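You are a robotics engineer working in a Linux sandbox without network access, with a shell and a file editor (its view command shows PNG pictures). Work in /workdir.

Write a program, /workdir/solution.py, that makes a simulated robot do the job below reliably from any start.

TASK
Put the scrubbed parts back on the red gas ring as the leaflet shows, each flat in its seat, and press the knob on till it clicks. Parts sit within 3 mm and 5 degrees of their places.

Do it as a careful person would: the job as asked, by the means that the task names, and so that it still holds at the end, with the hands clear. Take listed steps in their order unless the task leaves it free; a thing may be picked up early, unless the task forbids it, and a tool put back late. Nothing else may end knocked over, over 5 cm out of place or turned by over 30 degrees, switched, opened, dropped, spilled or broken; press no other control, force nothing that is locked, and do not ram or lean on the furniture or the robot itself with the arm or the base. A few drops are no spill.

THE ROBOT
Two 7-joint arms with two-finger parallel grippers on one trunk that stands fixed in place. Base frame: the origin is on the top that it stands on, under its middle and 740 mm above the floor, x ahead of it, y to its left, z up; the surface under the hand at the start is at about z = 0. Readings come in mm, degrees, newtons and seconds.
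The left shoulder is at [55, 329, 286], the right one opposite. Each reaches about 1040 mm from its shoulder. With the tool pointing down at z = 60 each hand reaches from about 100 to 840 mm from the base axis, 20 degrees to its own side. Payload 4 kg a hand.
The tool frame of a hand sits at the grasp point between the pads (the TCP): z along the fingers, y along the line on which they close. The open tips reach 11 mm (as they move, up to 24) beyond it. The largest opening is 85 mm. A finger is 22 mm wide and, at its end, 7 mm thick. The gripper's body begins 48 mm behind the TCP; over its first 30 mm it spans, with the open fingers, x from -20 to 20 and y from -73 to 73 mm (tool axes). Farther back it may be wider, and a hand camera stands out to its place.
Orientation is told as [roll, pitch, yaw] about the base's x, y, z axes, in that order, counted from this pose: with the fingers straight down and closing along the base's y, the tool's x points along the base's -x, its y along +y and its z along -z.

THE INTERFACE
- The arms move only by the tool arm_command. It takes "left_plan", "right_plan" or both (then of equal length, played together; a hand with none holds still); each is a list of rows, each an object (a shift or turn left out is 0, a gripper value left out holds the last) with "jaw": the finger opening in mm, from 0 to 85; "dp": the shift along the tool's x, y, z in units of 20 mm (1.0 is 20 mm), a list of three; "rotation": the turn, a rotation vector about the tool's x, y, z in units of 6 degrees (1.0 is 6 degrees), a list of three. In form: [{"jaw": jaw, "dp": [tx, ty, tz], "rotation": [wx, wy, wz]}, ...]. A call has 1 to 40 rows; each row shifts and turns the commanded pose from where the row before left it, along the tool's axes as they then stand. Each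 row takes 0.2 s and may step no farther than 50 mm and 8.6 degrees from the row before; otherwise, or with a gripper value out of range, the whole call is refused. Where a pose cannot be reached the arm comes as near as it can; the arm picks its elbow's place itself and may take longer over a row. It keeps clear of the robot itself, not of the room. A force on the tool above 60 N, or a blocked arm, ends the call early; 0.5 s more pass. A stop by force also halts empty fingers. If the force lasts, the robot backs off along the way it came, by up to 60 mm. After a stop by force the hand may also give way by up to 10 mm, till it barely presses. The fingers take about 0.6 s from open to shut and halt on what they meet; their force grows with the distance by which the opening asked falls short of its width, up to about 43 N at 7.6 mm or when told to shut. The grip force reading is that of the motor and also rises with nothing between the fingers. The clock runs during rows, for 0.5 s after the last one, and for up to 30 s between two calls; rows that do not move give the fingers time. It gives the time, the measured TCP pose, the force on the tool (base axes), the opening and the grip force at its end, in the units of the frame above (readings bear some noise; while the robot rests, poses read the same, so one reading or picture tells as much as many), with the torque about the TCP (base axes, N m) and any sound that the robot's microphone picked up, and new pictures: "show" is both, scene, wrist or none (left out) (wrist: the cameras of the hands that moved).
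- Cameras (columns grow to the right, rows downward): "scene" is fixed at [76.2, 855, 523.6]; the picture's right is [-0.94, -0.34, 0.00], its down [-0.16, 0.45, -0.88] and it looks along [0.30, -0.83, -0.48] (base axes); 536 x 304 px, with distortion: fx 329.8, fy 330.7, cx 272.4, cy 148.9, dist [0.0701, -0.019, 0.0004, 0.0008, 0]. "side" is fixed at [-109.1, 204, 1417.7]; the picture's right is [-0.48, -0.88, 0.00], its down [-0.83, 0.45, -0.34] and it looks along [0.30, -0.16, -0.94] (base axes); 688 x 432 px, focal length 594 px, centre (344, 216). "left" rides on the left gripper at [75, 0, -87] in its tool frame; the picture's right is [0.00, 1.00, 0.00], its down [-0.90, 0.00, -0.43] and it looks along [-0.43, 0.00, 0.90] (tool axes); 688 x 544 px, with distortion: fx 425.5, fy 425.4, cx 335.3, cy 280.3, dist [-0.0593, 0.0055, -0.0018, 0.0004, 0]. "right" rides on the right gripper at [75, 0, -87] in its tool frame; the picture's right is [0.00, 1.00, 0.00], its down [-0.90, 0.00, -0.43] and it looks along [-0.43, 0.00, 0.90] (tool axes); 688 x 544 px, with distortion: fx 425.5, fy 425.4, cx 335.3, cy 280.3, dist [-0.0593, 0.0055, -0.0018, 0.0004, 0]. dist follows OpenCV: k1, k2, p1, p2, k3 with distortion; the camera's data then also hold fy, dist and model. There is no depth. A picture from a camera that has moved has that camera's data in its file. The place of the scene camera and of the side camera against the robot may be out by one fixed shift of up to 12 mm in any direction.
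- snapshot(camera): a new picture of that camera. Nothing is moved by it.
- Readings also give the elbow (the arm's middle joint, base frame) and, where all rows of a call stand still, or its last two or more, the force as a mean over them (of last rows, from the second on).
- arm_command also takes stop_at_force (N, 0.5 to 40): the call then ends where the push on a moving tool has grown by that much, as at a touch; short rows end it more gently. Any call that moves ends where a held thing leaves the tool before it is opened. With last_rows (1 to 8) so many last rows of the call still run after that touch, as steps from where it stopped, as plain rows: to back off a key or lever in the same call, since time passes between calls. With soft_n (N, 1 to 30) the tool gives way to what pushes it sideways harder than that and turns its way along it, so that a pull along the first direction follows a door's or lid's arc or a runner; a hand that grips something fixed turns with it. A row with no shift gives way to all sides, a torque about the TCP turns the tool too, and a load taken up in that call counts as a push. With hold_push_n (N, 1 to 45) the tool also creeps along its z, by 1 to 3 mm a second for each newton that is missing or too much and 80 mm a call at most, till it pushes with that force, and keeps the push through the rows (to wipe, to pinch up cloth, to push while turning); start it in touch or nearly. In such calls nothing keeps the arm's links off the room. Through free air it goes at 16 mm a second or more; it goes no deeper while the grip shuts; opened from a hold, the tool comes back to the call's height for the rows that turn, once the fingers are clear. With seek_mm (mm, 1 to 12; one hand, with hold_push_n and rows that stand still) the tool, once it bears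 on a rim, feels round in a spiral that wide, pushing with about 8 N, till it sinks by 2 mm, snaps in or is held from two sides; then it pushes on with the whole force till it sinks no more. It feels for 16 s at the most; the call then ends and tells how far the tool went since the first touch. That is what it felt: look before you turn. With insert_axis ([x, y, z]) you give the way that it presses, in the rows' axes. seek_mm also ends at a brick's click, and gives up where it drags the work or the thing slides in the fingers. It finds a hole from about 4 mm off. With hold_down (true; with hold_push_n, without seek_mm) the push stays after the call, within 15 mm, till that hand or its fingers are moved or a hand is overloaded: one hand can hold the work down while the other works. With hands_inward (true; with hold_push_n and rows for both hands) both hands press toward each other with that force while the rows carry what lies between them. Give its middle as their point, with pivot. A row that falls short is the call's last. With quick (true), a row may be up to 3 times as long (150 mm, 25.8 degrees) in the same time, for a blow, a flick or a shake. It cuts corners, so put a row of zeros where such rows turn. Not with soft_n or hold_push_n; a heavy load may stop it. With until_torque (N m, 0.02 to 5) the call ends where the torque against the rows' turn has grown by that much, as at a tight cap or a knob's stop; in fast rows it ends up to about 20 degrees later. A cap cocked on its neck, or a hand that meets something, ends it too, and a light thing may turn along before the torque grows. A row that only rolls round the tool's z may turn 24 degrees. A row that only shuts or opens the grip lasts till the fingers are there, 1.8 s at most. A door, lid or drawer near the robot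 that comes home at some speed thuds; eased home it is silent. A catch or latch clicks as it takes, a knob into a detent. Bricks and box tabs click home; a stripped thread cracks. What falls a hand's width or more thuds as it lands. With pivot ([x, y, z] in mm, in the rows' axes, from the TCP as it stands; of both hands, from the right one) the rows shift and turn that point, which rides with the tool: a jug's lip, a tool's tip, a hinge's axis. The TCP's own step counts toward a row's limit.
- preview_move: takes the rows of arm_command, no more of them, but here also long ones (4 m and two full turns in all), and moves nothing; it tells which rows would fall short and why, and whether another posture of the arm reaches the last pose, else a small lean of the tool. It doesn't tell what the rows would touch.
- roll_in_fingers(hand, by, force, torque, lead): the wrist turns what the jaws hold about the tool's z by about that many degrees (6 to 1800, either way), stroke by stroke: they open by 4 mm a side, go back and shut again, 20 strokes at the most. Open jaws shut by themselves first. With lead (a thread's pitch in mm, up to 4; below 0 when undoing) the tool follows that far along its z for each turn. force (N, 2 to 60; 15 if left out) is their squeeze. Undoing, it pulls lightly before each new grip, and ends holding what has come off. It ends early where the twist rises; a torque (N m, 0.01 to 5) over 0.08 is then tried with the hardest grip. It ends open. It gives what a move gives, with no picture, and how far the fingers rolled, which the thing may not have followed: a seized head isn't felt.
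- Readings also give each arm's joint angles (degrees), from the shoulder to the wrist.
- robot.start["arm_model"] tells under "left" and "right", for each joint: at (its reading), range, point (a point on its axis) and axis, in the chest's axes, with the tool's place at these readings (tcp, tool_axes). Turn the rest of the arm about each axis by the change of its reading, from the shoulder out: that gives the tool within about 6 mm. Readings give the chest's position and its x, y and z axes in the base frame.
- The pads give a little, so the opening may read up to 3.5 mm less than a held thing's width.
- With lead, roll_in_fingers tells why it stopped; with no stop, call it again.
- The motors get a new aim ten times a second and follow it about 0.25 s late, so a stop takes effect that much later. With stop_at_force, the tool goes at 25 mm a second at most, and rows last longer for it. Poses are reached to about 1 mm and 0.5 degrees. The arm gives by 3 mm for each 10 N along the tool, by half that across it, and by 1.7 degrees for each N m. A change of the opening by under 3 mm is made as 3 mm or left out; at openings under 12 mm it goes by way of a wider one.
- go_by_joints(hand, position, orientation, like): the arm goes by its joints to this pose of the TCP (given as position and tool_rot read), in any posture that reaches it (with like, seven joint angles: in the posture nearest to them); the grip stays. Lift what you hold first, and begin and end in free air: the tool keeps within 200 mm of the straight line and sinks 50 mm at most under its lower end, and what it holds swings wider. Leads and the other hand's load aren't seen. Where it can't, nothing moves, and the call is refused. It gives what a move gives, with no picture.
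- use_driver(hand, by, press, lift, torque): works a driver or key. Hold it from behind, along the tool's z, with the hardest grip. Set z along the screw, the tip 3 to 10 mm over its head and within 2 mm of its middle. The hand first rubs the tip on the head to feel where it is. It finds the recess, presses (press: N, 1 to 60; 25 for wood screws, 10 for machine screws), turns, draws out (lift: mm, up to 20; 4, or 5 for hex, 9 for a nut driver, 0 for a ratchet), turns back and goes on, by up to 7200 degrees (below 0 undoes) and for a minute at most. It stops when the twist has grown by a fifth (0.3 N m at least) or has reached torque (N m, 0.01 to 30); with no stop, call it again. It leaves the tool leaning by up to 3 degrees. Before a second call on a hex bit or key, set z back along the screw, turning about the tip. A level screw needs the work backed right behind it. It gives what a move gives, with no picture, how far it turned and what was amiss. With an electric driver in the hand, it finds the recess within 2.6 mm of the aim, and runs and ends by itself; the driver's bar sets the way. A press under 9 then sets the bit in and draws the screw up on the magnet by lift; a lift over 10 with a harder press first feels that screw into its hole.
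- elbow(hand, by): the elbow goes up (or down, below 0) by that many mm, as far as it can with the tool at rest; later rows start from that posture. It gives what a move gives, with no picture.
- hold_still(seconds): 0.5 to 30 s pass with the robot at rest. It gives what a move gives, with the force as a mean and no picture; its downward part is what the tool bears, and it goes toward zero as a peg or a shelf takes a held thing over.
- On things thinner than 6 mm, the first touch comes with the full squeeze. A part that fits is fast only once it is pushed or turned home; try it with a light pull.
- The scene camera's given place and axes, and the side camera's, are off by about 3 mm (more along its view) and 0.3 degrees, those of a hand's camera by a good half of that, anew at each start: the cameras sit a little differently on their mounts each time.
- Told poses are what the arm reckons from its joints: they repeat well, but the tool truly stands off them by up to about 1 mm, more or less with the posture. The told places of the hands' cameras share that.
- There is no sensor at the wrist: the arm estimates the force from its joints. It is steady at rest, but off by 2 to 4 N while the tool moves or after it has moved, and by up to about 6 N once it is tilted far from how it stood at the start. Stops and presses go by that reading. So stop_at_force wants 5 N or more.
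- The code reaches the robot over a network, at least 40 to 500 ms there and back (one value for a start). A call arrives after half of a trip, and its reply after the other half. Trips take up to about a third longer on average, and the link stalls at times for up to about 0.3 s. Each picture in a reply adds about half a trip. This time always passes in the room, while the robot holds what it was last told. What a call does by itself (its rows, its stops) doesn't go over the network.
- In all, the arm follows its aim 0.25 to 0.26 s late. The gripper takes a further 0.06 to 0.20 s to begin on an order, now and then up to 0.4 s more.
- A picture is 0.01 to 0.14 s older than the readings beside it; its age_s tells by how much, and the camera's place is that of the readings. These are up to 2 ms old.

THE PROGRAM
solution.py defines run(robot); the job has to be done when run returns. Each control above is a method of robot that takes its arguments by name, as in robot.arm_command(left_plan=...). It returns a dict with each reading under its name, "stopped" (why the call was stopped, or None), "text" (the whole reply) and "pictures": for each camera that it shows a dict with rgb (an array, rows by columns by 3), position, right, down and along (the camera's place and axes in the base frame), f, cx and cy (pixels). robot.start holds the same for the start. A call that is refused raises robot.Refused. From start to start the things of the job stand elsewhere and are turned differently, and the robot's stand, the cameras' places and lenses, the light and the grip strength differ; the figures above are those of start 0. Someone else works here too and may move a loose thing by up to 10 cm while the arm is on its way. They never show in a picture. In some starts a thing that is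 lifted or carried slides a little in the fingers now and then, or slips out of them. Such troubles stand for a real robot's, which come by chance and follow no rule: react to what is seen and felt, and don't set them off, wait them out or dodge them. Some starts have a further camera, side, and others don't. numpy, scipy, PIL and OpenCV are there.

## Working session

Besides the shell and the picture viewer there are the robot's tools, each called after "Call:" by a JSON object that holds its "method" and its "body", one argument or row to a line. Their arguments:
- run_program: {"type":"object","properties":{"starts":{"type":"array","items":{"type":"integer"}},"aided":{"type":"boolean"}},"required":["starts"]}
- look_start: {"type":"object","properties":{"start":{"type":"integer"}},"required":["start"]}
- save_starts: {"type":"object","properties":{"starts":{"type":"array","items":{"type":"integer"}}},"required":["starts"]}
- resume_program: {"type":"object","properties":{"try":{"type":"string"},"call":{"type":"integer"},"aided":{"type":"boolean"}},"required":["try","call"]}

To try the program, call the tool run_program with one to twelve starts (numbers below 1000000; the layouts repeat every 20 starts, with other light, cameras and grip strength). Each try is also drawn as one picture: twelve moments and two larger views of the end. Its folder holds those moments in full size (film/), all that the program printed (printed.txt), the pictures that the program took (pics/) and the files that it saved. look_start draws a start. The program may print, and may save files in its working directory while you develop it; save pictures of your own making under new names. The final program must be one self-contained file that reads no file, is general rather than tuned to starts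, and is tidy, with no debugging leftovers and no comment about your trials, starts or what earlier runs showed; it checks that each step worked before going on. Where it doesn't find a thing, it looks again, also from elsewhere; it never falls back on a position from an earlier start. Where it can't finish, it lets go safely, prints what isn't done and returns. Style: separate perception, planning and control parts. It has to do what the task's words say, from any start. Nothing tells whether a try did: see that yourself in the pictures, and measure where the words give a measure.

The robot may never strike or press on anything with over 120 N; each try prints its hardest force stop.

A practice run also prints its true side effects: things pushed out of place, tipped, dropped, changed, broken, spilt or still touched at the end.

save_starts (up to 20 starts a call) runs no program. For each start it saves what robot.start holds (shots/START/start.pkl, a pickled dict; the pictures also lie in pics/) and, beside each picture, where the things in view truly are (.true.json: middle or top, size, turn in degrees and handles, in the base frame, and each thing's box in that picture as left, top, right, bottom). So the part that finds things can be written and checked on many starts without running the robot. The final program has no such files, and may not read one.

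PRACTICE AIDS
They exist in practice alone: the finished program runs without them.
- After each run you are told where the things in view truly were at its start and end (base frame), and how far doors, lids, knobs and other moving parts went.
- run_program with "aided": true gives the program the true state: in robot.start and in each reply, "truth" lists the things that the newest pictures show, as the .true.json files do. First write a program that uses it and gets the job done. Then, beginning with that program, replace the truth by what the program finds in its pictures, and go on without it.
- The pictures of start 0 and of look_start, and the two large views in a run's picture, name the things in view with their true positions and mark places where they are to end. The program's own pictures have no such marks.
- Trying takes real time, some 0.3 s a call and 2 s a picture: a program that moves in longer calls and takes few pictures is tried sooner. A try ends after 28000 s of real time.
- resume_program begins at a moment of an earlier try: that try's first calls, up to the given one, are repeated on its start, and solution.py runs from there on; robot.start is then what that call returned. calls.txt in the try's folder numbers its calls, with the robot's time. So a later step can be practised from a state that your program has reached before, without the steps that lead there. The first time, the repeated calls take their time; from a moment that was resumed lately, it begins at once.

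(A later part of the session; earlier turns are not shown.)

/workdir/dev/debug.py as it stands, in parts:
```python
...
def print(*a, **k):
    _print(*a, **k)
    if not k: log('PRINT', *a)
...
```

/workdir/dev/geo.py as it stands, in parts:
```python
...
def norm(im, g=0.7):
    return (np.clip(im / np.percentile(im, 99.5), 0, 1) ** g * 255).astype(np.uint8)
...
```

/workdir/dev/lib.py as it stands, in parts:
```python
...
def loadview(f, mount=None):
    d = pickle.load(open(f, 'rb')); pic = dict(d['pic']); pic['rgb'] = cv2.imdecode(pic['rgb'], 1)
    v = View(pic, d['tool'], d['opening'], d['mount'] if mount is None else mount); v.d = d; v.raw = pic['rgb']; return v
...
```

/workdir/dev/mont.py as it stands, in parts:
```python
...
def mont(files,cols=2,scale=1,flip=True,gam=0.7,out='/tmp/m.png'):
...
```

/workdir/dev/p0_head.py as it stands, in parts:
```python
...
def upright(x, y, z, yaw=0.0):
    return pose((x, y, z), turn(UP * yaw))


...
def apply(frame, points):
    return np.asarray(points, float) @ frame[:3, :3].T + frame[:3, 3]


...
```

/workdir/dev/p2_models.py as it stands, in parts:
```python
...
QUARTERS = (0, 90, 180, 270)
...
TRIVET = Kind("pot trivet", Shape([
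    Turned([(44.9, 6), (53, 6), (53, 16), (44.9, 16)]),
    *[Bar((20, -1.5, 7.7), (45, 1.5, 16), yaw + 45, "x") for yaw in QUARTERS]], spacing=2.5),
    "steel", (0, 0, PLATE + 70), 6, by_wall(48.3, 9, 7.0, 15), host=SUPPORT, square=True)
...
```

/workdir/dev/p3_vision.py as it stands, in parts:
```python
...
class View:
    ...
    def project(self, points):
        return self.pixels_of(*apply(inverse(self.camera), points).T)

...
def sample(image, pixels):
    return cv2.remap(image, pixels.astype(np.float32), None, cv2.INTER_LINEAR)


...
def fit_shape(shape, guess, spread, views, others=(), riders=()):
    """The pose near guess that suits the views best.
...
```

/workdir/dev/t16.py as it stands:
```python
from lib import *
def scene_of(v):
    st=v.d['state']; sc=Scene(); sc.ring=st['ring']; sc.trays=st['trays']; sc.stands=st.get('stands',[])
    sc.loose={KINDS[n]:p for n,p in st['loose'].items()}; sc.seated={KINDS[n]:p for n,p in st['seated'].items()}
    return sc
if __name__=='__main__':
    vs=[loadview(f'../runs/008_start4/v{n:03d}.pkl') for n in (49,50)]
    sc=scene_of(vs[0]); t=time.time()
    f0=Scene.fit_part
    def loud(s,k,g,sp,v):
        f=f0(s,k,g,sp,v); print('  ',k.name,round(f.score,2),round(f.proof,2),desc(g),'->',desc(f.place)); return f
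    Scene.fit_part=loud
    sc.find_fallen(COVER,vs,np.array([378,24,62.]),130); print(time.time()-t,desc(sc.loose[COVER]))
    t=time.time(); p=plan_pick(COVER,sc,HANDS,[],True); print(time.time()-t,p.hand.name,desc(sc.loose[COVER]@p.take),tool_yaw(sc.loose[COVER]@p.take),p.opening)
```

```bash
cd /workdir/runs; sed -n '/== turn_over/,/== install control/p' 010_start14/log.txt | cut -c1-210; cat ../dev/mont.py
```

```text
== turn_over pot trivet
PLAN pot trivet left part [268.3  397.25  25.94] yaw -4.54 tilt 167.45 tool yaw 64 slant 5 lean 165 open 20.0 False 0.1s
  [l t=773.8 [322.6, 381.7, 130.5] [4.0, 2.8, 64.6] err [0.4, 0.4, 0.5, 0.3, -0.0, -0.0] F [-0.5, -0.3, 1.0] jaw 20.5 J [-42, 19, -38, 128, 16, 43, 108]   ]
  [view 129 left t=773.8 cpu=476] TRUE pot trivet [269.0, 399.0, 12.0] tilt 0
    fit pot trivet 0.53 0.53 [268.84 395.11  26.28] yaw 6.52 tilt 174.24 [ 0.54 -2.14  0.34 -6.71  1.25  2.11]
  [l t=775.7 [318.6, 383.5, 64.0] [2.2, 9.7, 66.2] err [0.2, -0.5, 0.2, -0.0, -0.0, -0.3] F [-0.2, -0.6, 0.0] jaw 20.5 J [-44, 32, -33, 131, 20, 32, 109]   ]
  [view 130 left t=775.7 cpu=476] TRUE pot trivet [269.0, 399.0, 12.0] tilt 0
    fit pot trivet 0.73 0.72 [268.51 398.53  26.46] yaw -57.90 tilt 179.82 [-0.34  3.42  0.18 -5.91  0.16  1.31]
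  [l t=778.6 [315.6, 385.4, 37.7] [0.0, 15.4, 67.4] err [0.1, -0.4, -0.0, -0.2, 0.1, 0.0] F [-1.2, -0.7, 2.0] jaw 20.5 J [-50, 39, -34, 130, 19, 29, 114]   ]
  [l t=780.3 [315.5, 385.3, 37.7] [-0.1, 15.4, 67.4] err [-0.1, -0.1, 0.0, -0.0, -0.1, 0.0] F [-1.2, -0.9, 2.0] jaw 8.4 J [-50, 39, -34, 130, 19, 28, 114]   ]
  [l t=784.6 [349.6, 249.8, 240.1] [0.0, 0.0, 45.0] err [-0.4, -0.2, 0.1, 0.0, 0.0, 0.0] F [-0.4, -0.8, -2.4] jaw 8.4 J [-40, 10, -63, 115, 11, 61, 108]   ]
  [view 131 left t=784.6 cpu=476] TRUE pot trivet [316.0, 285.0, 214.0] tilt 15
    held pot trivet 0.79 [313.75 282.51 227.48] yaw -58.81 tilt 164.69 [ 0.53  0.78 -0.07  0.35 -0.09 -0.15]
  [l t=788.5 [406.4, 12.3, 308.5] [-90.2, 0.0, -15.1] err [0.9, 0.6, 0.1, -0.1, 0.0, 0.2] F [-1.2, -1.3, 0.8] jaw 8.1 J [-38, 97, -100, 109, 19, 37, 161]   ]
  [r t=795.5 [350.8, -55.9, 259.9] [105.9, 89.8, 15.9] err [-0.9, -0.6, 0.0, 0.1, -0.0, 0.0] F [3.2, 3.8, 1.5] jaw 22.4 J [-42, 62, -50, 134, -77, 48, 175]   ]
  [r t=798.0 [351.5, -31.4, 259.4] [81.2, 89.8, -8.7] err [-0.2, -0.1, -0.5, -0.0, -0.0, 0.1] F [3.0, 4.6, 2.3] jaw 22.4 J [-45, 76, -67, 134, -78, 26, 175]   ]
  [r t=799.8 [351.7, -31.7, 259.4] [78.8, 89.9, -11.3] err [0.2, -0.3, 0.0, 0.0, 0.1, -0.2] F [3.8, 4.8, 2.6] jaw 8.4 J [-45, 76, -67, 134, -79, 26, 176]   ]
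  [l t=801.5 [405.8, 12.6, 307.7] [-90.0, 0.1, -15.3] err [-0.6, 0.3, -0.8, 0.2, 0.0, -0.2] F [-1.7, -1.3, 2.7] jaw 19.7 J [-38, 97, -100, 109, 19, 37, 161]   ]
  [l t=803.5 [413.8, 40.2, 308.7] [-90.0, 0.1, -15.3] err [0.4, -0.4, 0.3, 0.2, 0.1, 0.0] F [-0.4, 0.1, 1.7] jaw 19.7 J [-41, 100, -103, 107, 22, 43, 158]   ]
  [l t=808.2 [348.7, 500.1, 238.5] [-0.5, 0.2, 80.2] err [-1.3, 0.1, -1.5, -0.3, -0.5, 0.2] F [-1.1, -0.3, -0.5] jaw 19.7 J [-89, 28, -81, 110, 29, 68, 97]   ]
  [r t=811.5 [350.5, -199.5, 240.3] [0.0, -0.2, -79.7] err [0.5, 0.5, 0.3, -0.2, -0.0, 0.3] F [1.9, 0.9, -1.4] jaw 8.1 J [-14, 10, -43, 112, 8, 61, 68]   ]
  [r t=815.3 [368.3, 65.7, 193.8] [-0.2, -0.1, -166.8] err [-0.4, 0.3, -0.5, 0.2, 0.1, 0.0] F [0.2, 1.9, -1.2] jaw 8.1 J [45, 32, -11, 85, 6, 64, -44]   ]
  [view 132 right t=815.3 cpu=476] TRUE pot trivet [379.0, 19.0, 174.0] tilt 180
    held pot trivet 0.67 [379.27  19.46 160.5 ] yaw -0.54 tilt 0.52 [ 0.02  0.69 -1.84  0.15  0.26  1.26]
    ring 0.75 [ 0.72  0.32 -0.04  0.08  0.07 -0.12]
== lower pot trivet
  [r t=817.2 [371.6, 65.4, 174.1] [0.3, 0.4, -168.2] err [0.8, 0.1, 0.1, -0.1, -0.3, 0.0] F [3.2, 0.6, 0.1] jaw 8.1 J [46, 34, -10, 86, 7, 61, -46]   ]
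  [view 133 right t=817.2 cpu=477] TRUE pot trivet [381.0, 18.0, 155.0] tilt 180
    held pot trivet 0.71 [381.49  18.78 141.42] yaw -1.97 tilt 0.19 [-0.29  0.1   0.2   0.05 -0.01 -0.02]
    ring 0.72 [ 0.61  0.26  0.   -0.    0.04 -0.19]
  [r t=819.6 [370.7, 65.7, 165.2] [0.3, 0.4, -168.2] err [-0.2, 0.2, 2.0, -0.0, -0.2, 0.0] F [2.5, 2.5, 1.5] jaw 8.1 J [46, 34, -10, 87, 7, 59, -46]   ]
  [r t=820.7 [370.4, 65.2, 165.2] [0.3, 0.4, -168.2] err [-0.3, -0.5, 0.0, 0.0, 0.0, 0.0] F [1.6, 1.8, 2.4] jaw 8.1 J [46, 34, -10, 87, 7, 59, -46]   ]
  [view 134 right t=820.7 cpu=477] TRUE pot trivet [380.0, 18.0, 146.0] tilt 180
    held pot trivet 0.75 [380.59  18.29 132.08] yaw 1.47 tilt 0.12 [ 0.3  -0.29 -0.44 -0.04  0.08  3.43]
    ring 0.73 [ 0.47  0.12  0.07  0.01  0.23 -0.15]
    misfit pot trivet [0.2  0.33 3.44] [-0.1  -0.17  0.  ]
  [r t=822.7 [374.4, 65.7, 172.5] [-0.1, -0.2, -171.7] err [0.6, -0.4, -1.8, 0.3, 0.3, -0.1] F [1.7, 2.7, -0.1] jaw 8.1 J [45, 34, -10, 86, 6, 61, -48]   ]
  [view 135 right t=822.7 cpu=477] TRUE pot trivet [381.0, 18.0, 153.0] tilt 179
    held pot trivet 0.73 [381.06  18.32 139.04] yaw -1.86 tilt 0.55 [-0.27 -0.12  0.    0.06 -0.1   0.17]
    ring 0.71 [ 0.56  0.03 -0.18  0.04  0.04 -0.16]
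  [r t=825.0 [373.7, 66.6, 165.3] [0.4, 0.2, -171.7] err [-0.1, 0.5, 1.8, -0.2, -0.1, 0.1] F [3.1, 0.6, 1.8] jaw 8.1 J [46, 35, -9, 86, 6, 60, -49]   ]
  [r t=826.1 [373.8, 66.6, 165.3] [0.4, 0.2, -171.7] err [0.1, 0.0, 0.0, 0.0, 0.0, 0.0] F [3.1, 0.8, 1.9] jaw 8.1 J [46, 35, -9, 86, 6, 60, -49]   ]
  [view 136 right t=826.1 cpu=477] TRUE pot trivet [381.0, 19.0, 146.0] tilt 180
    held pot trivet 0.73 [380.68  19.27 132.14] yaw -1.89 tilt 0.06 [-0.06  0.31 -0.12  0.07 -0.01 -0.03]
    ring 0.72 [ 0.22  0.02  0.09  0.04  0.25 -0.13]
    misfit pot trivet [1.01 0.33 0.07] [0.16 1.   0.06]
== release pot trivet
  [r t=828.0 [373.6, 66.7, 164.1] [0.4, 0.2, -171.7] err [-0.2, 0.1, -1.2, 0.0, 0.0, 0.0] F [4.2, 1.8, -0.4] jaw 13.5 J [46, 35, -9, 86, 6, 60, -49]   ]
  [r t=829.8 [373.9, 66.4, 181.0] [0.3, 0.2, -171.7] err [0.3, -0.3, -0.1, 0.1, 0.0, 0.0] F [3.5, 1.6, 0.0] jaw 13.5 J [46, 34, -9, 85, 6, 62, -48]   ]
  [r t=831.5 [373.7, 66.6, 210.9] [0.6, 0.1, -171.7] err [0.1, -0.1, -0.2, -0.2, 0.1, -0.0] F [3.5, -0.2, 0.3] jaw 85.3 J [46, 32, -9, 82, 6, 67, -48]   ]
  [view 137 right t=831.5 cpu=477] TRUE pot trivet [381.0, 19.0, 146.0] tilt 180
    fit pot trivet 0.71 0.72 [380.81  19.44 132.13] yaw -5.70 tilt 0.25 [ 0.14  0.16 -0.01 -0.14 -0.13 -3.81]
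    ring 0.78 [ 0.68  0.26 -0.07  0.11  0.04 -0.11]
    misfit pot trivet [1.11 0.53 3.76] [0.31 1.07 0.2 ]
PRINT Setback: the pot trivet doesn't sit right
== inspect
  [r t=835.5 [353.3, -11.0, 229.5] [0.0, 10.0, -90.3] err [-1.4, 0.2, -0.1, -0.0, 0.0, -0.3] F [2.1, 1.0, -2.5] jaw 85.3 J [17, 20, -34, 102, 5, 54, 39]   ]
  [view 138 right t=835.5 cpu=477] TRUE pot trivet [381.0, 19.0, 146.0] tilt 180
  [r t=838.6 [345.8, 30.2, 223.1] [0.0, -10.0, -45.0] err [1.0, 1.1, 0.3, 0.0, 0.0, 0.0] F [2.3, 1.3, -0.7] jaw 85.3 J [35, 31, -36, 88, 28, 72, 57]   ]
  [view 139 right t=838.6 cpu=477] TRUE pot trivet [381.0, 19.0, 146.0] tilt 180
  [r t=842.4 [363.0, 28.7, 222.4] [0.2, -9.9, -130.0] err [-0.7, -1.2, -0.4, -0.1, -0.2, 0.0] F [2.6, -1.1, -1.3] jaw 85.3 J [40, 34, -17, 77, 9, 80, -8]   ]
  [view 140 right t=842.4 cpu=478] TRUE pot trivet [381.0, 19.0, 146.0] tilt 180
    ring 0.74 [ 0.28  0.48 -0.25 -0.01 -0.05 -0.05]
    misfit pot trivet [1.56 0.36 3.87] [1.09 1.11 0.13]
    fit pot trivet 0.7 0.7 [380.82  19.49 131.59] yaw -5.58 tilt 0.22 [ 0.01  0.06 -0.54  0.02  0.03  0.12]
    ring 0.74 [ 0.28  0.47 -0.25 -0.01 -0.05 -0.05]
    misfit pot trivet [1.16 0.34 3.7 ] [ 0.94  0.67 -0.16]
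    misfit pan support [0.65 0.   0.03] [0.44 0.48 0.  ]
    fit pan support 0.72 0.61 [380.57  19.24  61.63] yaw 88.06 tilt 0.06 [ 0.42  0.42 -0.37 -0.06  0.01 -0.14]
    ring 0.74 [ 0.28  0.47 -0.25 -0.   -0.05 -0.05]
    misfit pan support [0.76 0.28 0.07] [ 0.63  0.43 -0.13]
    misfit burner cap [1.15 0.   0.  ] [ 0.36 -1.1   0.  ]
    fit burner cap 0.61 0.56 [380.18  17.77 112.49] yaw -1.45 tilt 1.32 [ 0.18  0.52 -0.51 -1.31 -0.19  0.  ]
    ring 0.74 [ 0.28  0.47 -0.25 -0.01 -0.05 -0.05]
    misfit burner cap [1.12 0.72 0.  ] [ 0.35 -1.06 -0.27]
    misfit small crown [0.74 0.   0.  ] [ 0.6  -0.44  0.  ]
    misfit cover ring [1.41 0.   0.  ] [1.22 0.7  0.  ]
    fit cover ring 0.58 0.54 [381.15  19.5   98.28] yaw -1.93 tilt 0.48 [ 0.22  0.48 -0.72 -0.44  0.18 -0.  ]
    ring 0.74 [ 0.28  0.47 -0.25 -0.01 -0.05 -0.05]
    misfit cover ring [1.43 0.9  0.  ] [ 1.24  0.7  -0.47]
    misfit large crown [0.97 0.   0.  ] [0.86 0.46 0.  ]
    misfit burner base [0.17 0.   0.  ] [ 0.13 -0.11  0.  ]
    misfit drip dish [0.88 0.   0.  ] [ 0.46 -0.75  0.  ]
    fit drip dish 0.76 0.71 [380.35  18.1   61.41] yaw 88.16 tilt 0.17 [ 0.23  0.5  -0.59 -0.06 -0.16 -0.  ]
    ring 0.74 [ 0.28  0.47 -0.25 -0.01 -0.05 -0.05]
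    misfit drip dish [0.86 0.52 0.  ] [ 0.46 -0.73 -0.34]
== install pot trivet
PLAN pot trivet right part [380.82  19.49 131.59] yaw -5.58 tilt 0.22 tool yaw -6 slant 0 lean 0 open 20.0 True 0.2s
  [r t=849.1 [375.8, -27.8, 197.2] [-0.2, -0.1, -5.5] err [-0.2, 0.6, -0.6, -0.0, 0.1, 0.1] F [1.1, 1.8, 1.1] jaw 19.7 J [11, 33, -51, 96, 28, 64, 105]   ]
  [view 141 right t=849.1 cpu=479] TRUE pot trivet [381.0, 19.0, 146.0] tilt 180
    fit pot trivet 0.76 0.78 [380.57  19.51 132.2 ] yaw -4.38 tilt 0.18 [-0.25  0.02  0.61  0.32  0.24  1.19]
  [r t=850.6 [377.3, -29.2, 184.9] [0.0, 0.4, -4.6] err [0.3, -0.4, 0.5, -0.1, 0.3, -0.2] F [2.9, 1.3, -0.1] jaw 19.7 J [11, 34, -50, 98, 29, 63, 106]   ]
  [view 142 right t=850.6 cpu=480] TRUE pot trivet [381.0, 19.0, 146.0] tilt 180
    fit pot trivet 0.73 0.76 [380.54  19.33 132.19] yaw -4.40 tilt 0.20 [-0.03 -0.17 -0.01  0.01  0.02 -0.01]
  [r t=853.2 [376.8, -28.8, 162.4] [0.4, 0.3, -4.0] err [-0.1, 0.1, -1.0, 0.3, 0.1, 0.4] F [1.4, 1.5, 0.0] jaw 19.7 J [11, 36, -49, 100, 31, 59, 104]   ]
  [r t=854.9 [376.9, -29.0, 162.8] [0.3, -0.2, -4.2] err [0.1, -0.2, 0.4, -0.1, -0.5, -0.2] F [1.5, 0.1, -0.6] jaw 9.2 J [12, 35, -49, 100, 31, 59, 104]   ]
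  [r t=856.8 [378.3, -29.4, 194.5] [-0.1, 0.2, -1.7] err [0.2, 0.5, 0.2, -0.1, 0.2, 0.1] F [1.6, 1.0, -2.1] jaw 9.2 J [10, 34, -52, 96, 29, 64, 108]   ]
  [view 143 right t=856.8 cpu=480] TRUE pot trivet [380.0, 19.0, 177.0] tilt 179
    held pot trivet 0.74 [379.75  19.64 163.13] yaw -1.64 tilt 0.57 [ 0.13  0.81  0.01 -0.06  0.35  0.06]
    ring 0.7 [ 0.27  0.3   0.06 -0.01  0.01 -0.01]
== lower pot trivet
  [r t=858.7 [378.4, -30.1, 172.3] [0.0, -0.4, -2.2] err [0.0, 0.1, 0.0, -0.1, -0.1, -0.3] F [4.4, 1.1, -2.5] jaw 9.2 J [11, 35, -50, 99, 31, 60, 106]   ]
  [view 144 right t=858.7 cpu=480] TRUE pot trivet [380.0, 18.0, 155.0] tilt 180
    held pot trivet 0.73 [380.48  18.87 141.37] yaw -2.48 tilt 0.09 [-0.13 -0.09  0.34 -0.02  0.07 -0.34]
    ring 0.62 [ 0.13  0.49  0.08  0.12  0.   -0.06]
  [r t=861.0 [378.6, -30.7, 163.0] [0.4, -0.5, -1.7] err [0.0, -0.4, 1.7, 0.2, -0.1, -0.1] F [1.7, 1.3, 0.7] jaw 9.2 J [11, 36, -50, 100, 32, 58, 106]   ]
  [r t=862.1 [378.6, -30.7, 163.0] [0.4, -0.4, -1.7] err [0.0, 0.0, 0.0, 0.0, 0.1, 0.0] F [1.9, 1.2, 0.6] jaw 9.2 J [11, 36, -50, 100, 32, 58, 106]   ]
  [view 145 right t=862.1 cpu=480] TRUE pot trivet [380.0, 18.0, 146.0] tilt 180
    held pot trivet 0.73 [380.42  18.55 132.6 ] yaw -2.03 tilt 0.27 [ 0.17  0.05  0.19 -0.04 -0.04 -0.05]
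    ring 0.61 [0.38 0.17 0.32 0.14 0.05 0.01]
    misfit pot trivet [0.42 0.42 0.22] [0.23 0.35 0.28]
== release pot trivet
  [r t=864.7 [378.6, -30.7, 163.0] [0.4, -0.5, -1.7] err [0.0, 0.0, 0.0, -0.0, -0.1, -0.0] F [2.1, 1.9, -2.1] jaw 12.7 J [11, 36, -50, 100, 32, 58, 106]   ]
  [r t=866.4 [378.6, -30.3, 178.7] [0.5, -0.5, -1.8] err [0.0, 0.4, -1.3, 0.1, -0.0, -0.1] F [2.6, -0.6, -2.7] jaw 12.7 J [10, 34, -51, 99, 30, 61, 107]   ]
  [r t=868.2 [378.4, -31.2, 209.8] [0.3, -0.6, -1.2] err [-0.2, -0.5, -0.2, -0.1, -0.1, 0.5] F [2.4, 1.2, -0.7] jaw 85.3 J [9, 32, -53, 96, 28, 65, 110]   ]
  [view 146 right t=868.2 cpu=480] TRUE pot trivet [380.0, 18.0, 146.0] tilt 180
    fit pot trivet 0.75 0.76 [380.4   18.55 132.22] yaw -3.23 tilt 0.35 [-0.02 -0.   -0.38 -0.06  0.32 -1.2 ]
    ring 0.62 [ 0.43  0.13  0.18  0.08  0.   -0.04]
    misfit pot trivet [0.37 0.33 1.37] [0.27 0.25 0.04]
== install control knob
import sys,cv2,pickle,numpy as np
def load(f):
    if f.endswith('.pkl'): return pickle.load(open(f,'rb'))['pic']['rgb'][:,:,::-1].copy()
    return cv2.imread(f)
def mont(files,cols=2,scale=1,flip=True,gam=0.7,out='/tmp/m.png'):
    ims=[]
    for f in files:
        im=load(f) if isinstance(f,str) else f
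        if flip: im=im[::-1,::-1]
        im=((im/255.)**gam*255).astype(np.uint8)
        ims.append(cv2.resize(im,None,fx=scale,fy=scale,interpolation=cv2.INTER_CUBIC if scale>=1 else cv2.INTER_AREA))
    h=max(i.shape[0] for i in ims); w=max(i.shape[1] for i in ims)
    ims=[cv2.copyMakeBorder(i,0,h-i.shape[0],0,w-i.shape[1],cv2.BORDER_CONSTANT) for i in ims]
    while len(ims)%cols: ims.append(np.zeros_like(ims[0]))
    cv2.imwrite(out,np.vstack([np.hstack(ims[i:i+cols]) for i in range(0,len(ims),cols)]))
if __name__=='__main__':
    mont(sys.argv[3:],int(sys.argv[1]),float(sys.argv[2]))
```

```bash
cd /workdir/dev; cat > t19.py <<'EOF'
from t16 import *
ims=[]
for n in (130,131,132,137,139,141):
    v=loadview(f'../runs/010_start14/v{n:03d}.pkl')
    t=[x for x in (v.d['truth']['things'] if isinstance(v.d['truth'],dict) else v.d['truth']) if x['name']=='pot trivet'][0]
    c=v.project(np.array([t['centre']],float))[0]; d=np.linalg.norm(v.camera[:3,3]-t['centre']); r=int(70*425/d)
    im=cv2.getRectSubPix(v.raw,(2*r,2*r),tuple(map(float,c))); ims.append(cv2.resize(im[:,:,::-1],(620,620),interpolation=cv2.INTER_CUBIC)); print(t)
mont(ims,3,1,gam=.8)
EOF
python3 t19.py
```

```text
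{'name': 'pot trivet', 'centre': [269.0, 399.0, 12.0], 'size': [106.0, 106.0, 16.0], 'yaw': -97.0, 'tilt': 0, 'foot_top_z': [4.0, 20.0]}
{'name': 'pot trivet', 'centre': [316.0, 285.0, 214.0], 'size': [106.0, 106.0, 16.0], 'yaw': -120.0, 'tilt': 15, 'foot_top_z': [189.0, 239.0]}
{'name': 'pot trivet', 'centre': [379.0, 19.0, 174.0], 'size': [106.0, 106.0, 16.0], 'yaw': 90.0, 'tilt': 180, 'foot_top_z': [166.0, 183.0]}
{'name': 'pot trivet', 'centre': [381.0, 19.0, 146.0], 'size': [106.0, 106.0, 16.0], 'yaw': 86.0, 'tilt': 180, 'foot_top_z': [138.0, 154.0]}
{'name': 'pot trivet', 'centre': [381.0, 19.0, 146.0], 'size': [106.0, 106.0, 16.0], 'yaw': 86.0, 'tilt': 180, 'foot_top_z': [138.0, 154.0]}
{'name': 'pot trivet', 'centre': [381.0, 19.0, 146.0], 'size': [106.0, 106.0, 16.0], 'yaw': 86.0, 'tilt': 180, 'foot_top_z': [138.0, 154.0]}
```

View /tmp/m.png

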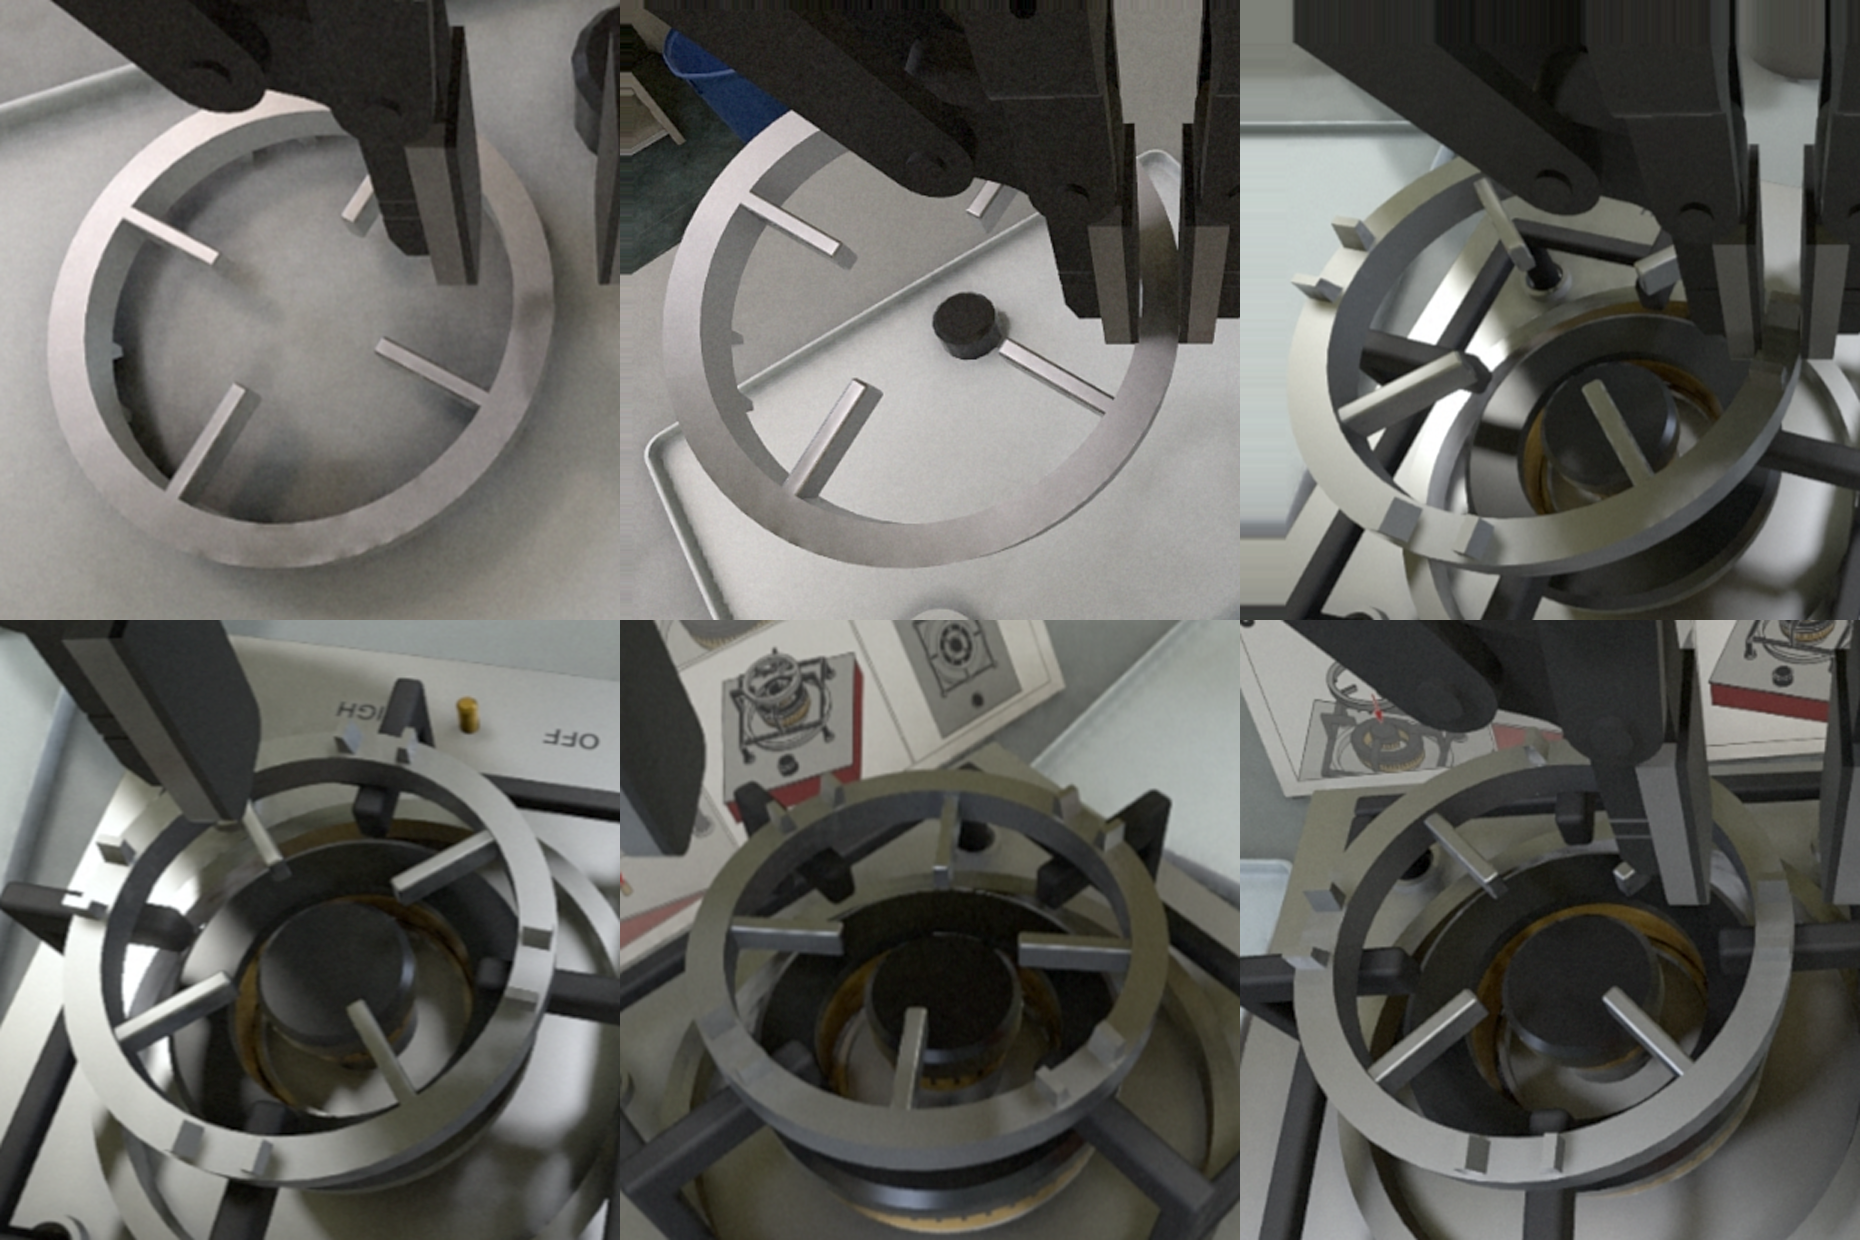

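```bash
cd /workdir/dev; cat > t19.py <<'EOF'
from t16 import *
ims=[]
for n,T in ((137,upright(380.8,19.4,132.1,-5.7)),(141,upright(380.57,19.5,132.2,-4.4)),(132,upright(379.27,19.46,160.5,-.54)),(139,upright(380.8,19.5,131.8,-5.5))):
    v=loadview(f'../runs/010_start14/v{n:03d}.pkl')
    T=fit_shape(TRIVET.shape,T,(1,1,1,.5,.5,1),[v]).place
    for z in (16,22):
      row=[]
      for q in QUARTERS:
        X,Y=np.meshgrid(np.arange(40,58,.125),np.arange(-16,16,.125))
        P=apply(T@upright(0,0,0,q),np.stack([X.ravel(),Y.ravel(),np.full(X.size,z)],1))
        im=sample(v.raw,v.project(P).reshape(*X.shape,2))[:,:,::-1].copy()
        for y in range(-15,16,5): cv2.line(im,(0,(y+16)*8),(8,(y+16)*8),(0,0,255),1)
        for x in range(40,58,5): cv2.line(im,((x-40)*8,0),((x-40)*8,8),(0,0,255),1)
        ims.append(im)
mont(ims,8,1.3,gam=.8,flip=False)
EOF
python3 t19.py
```

```text
(no output)
```

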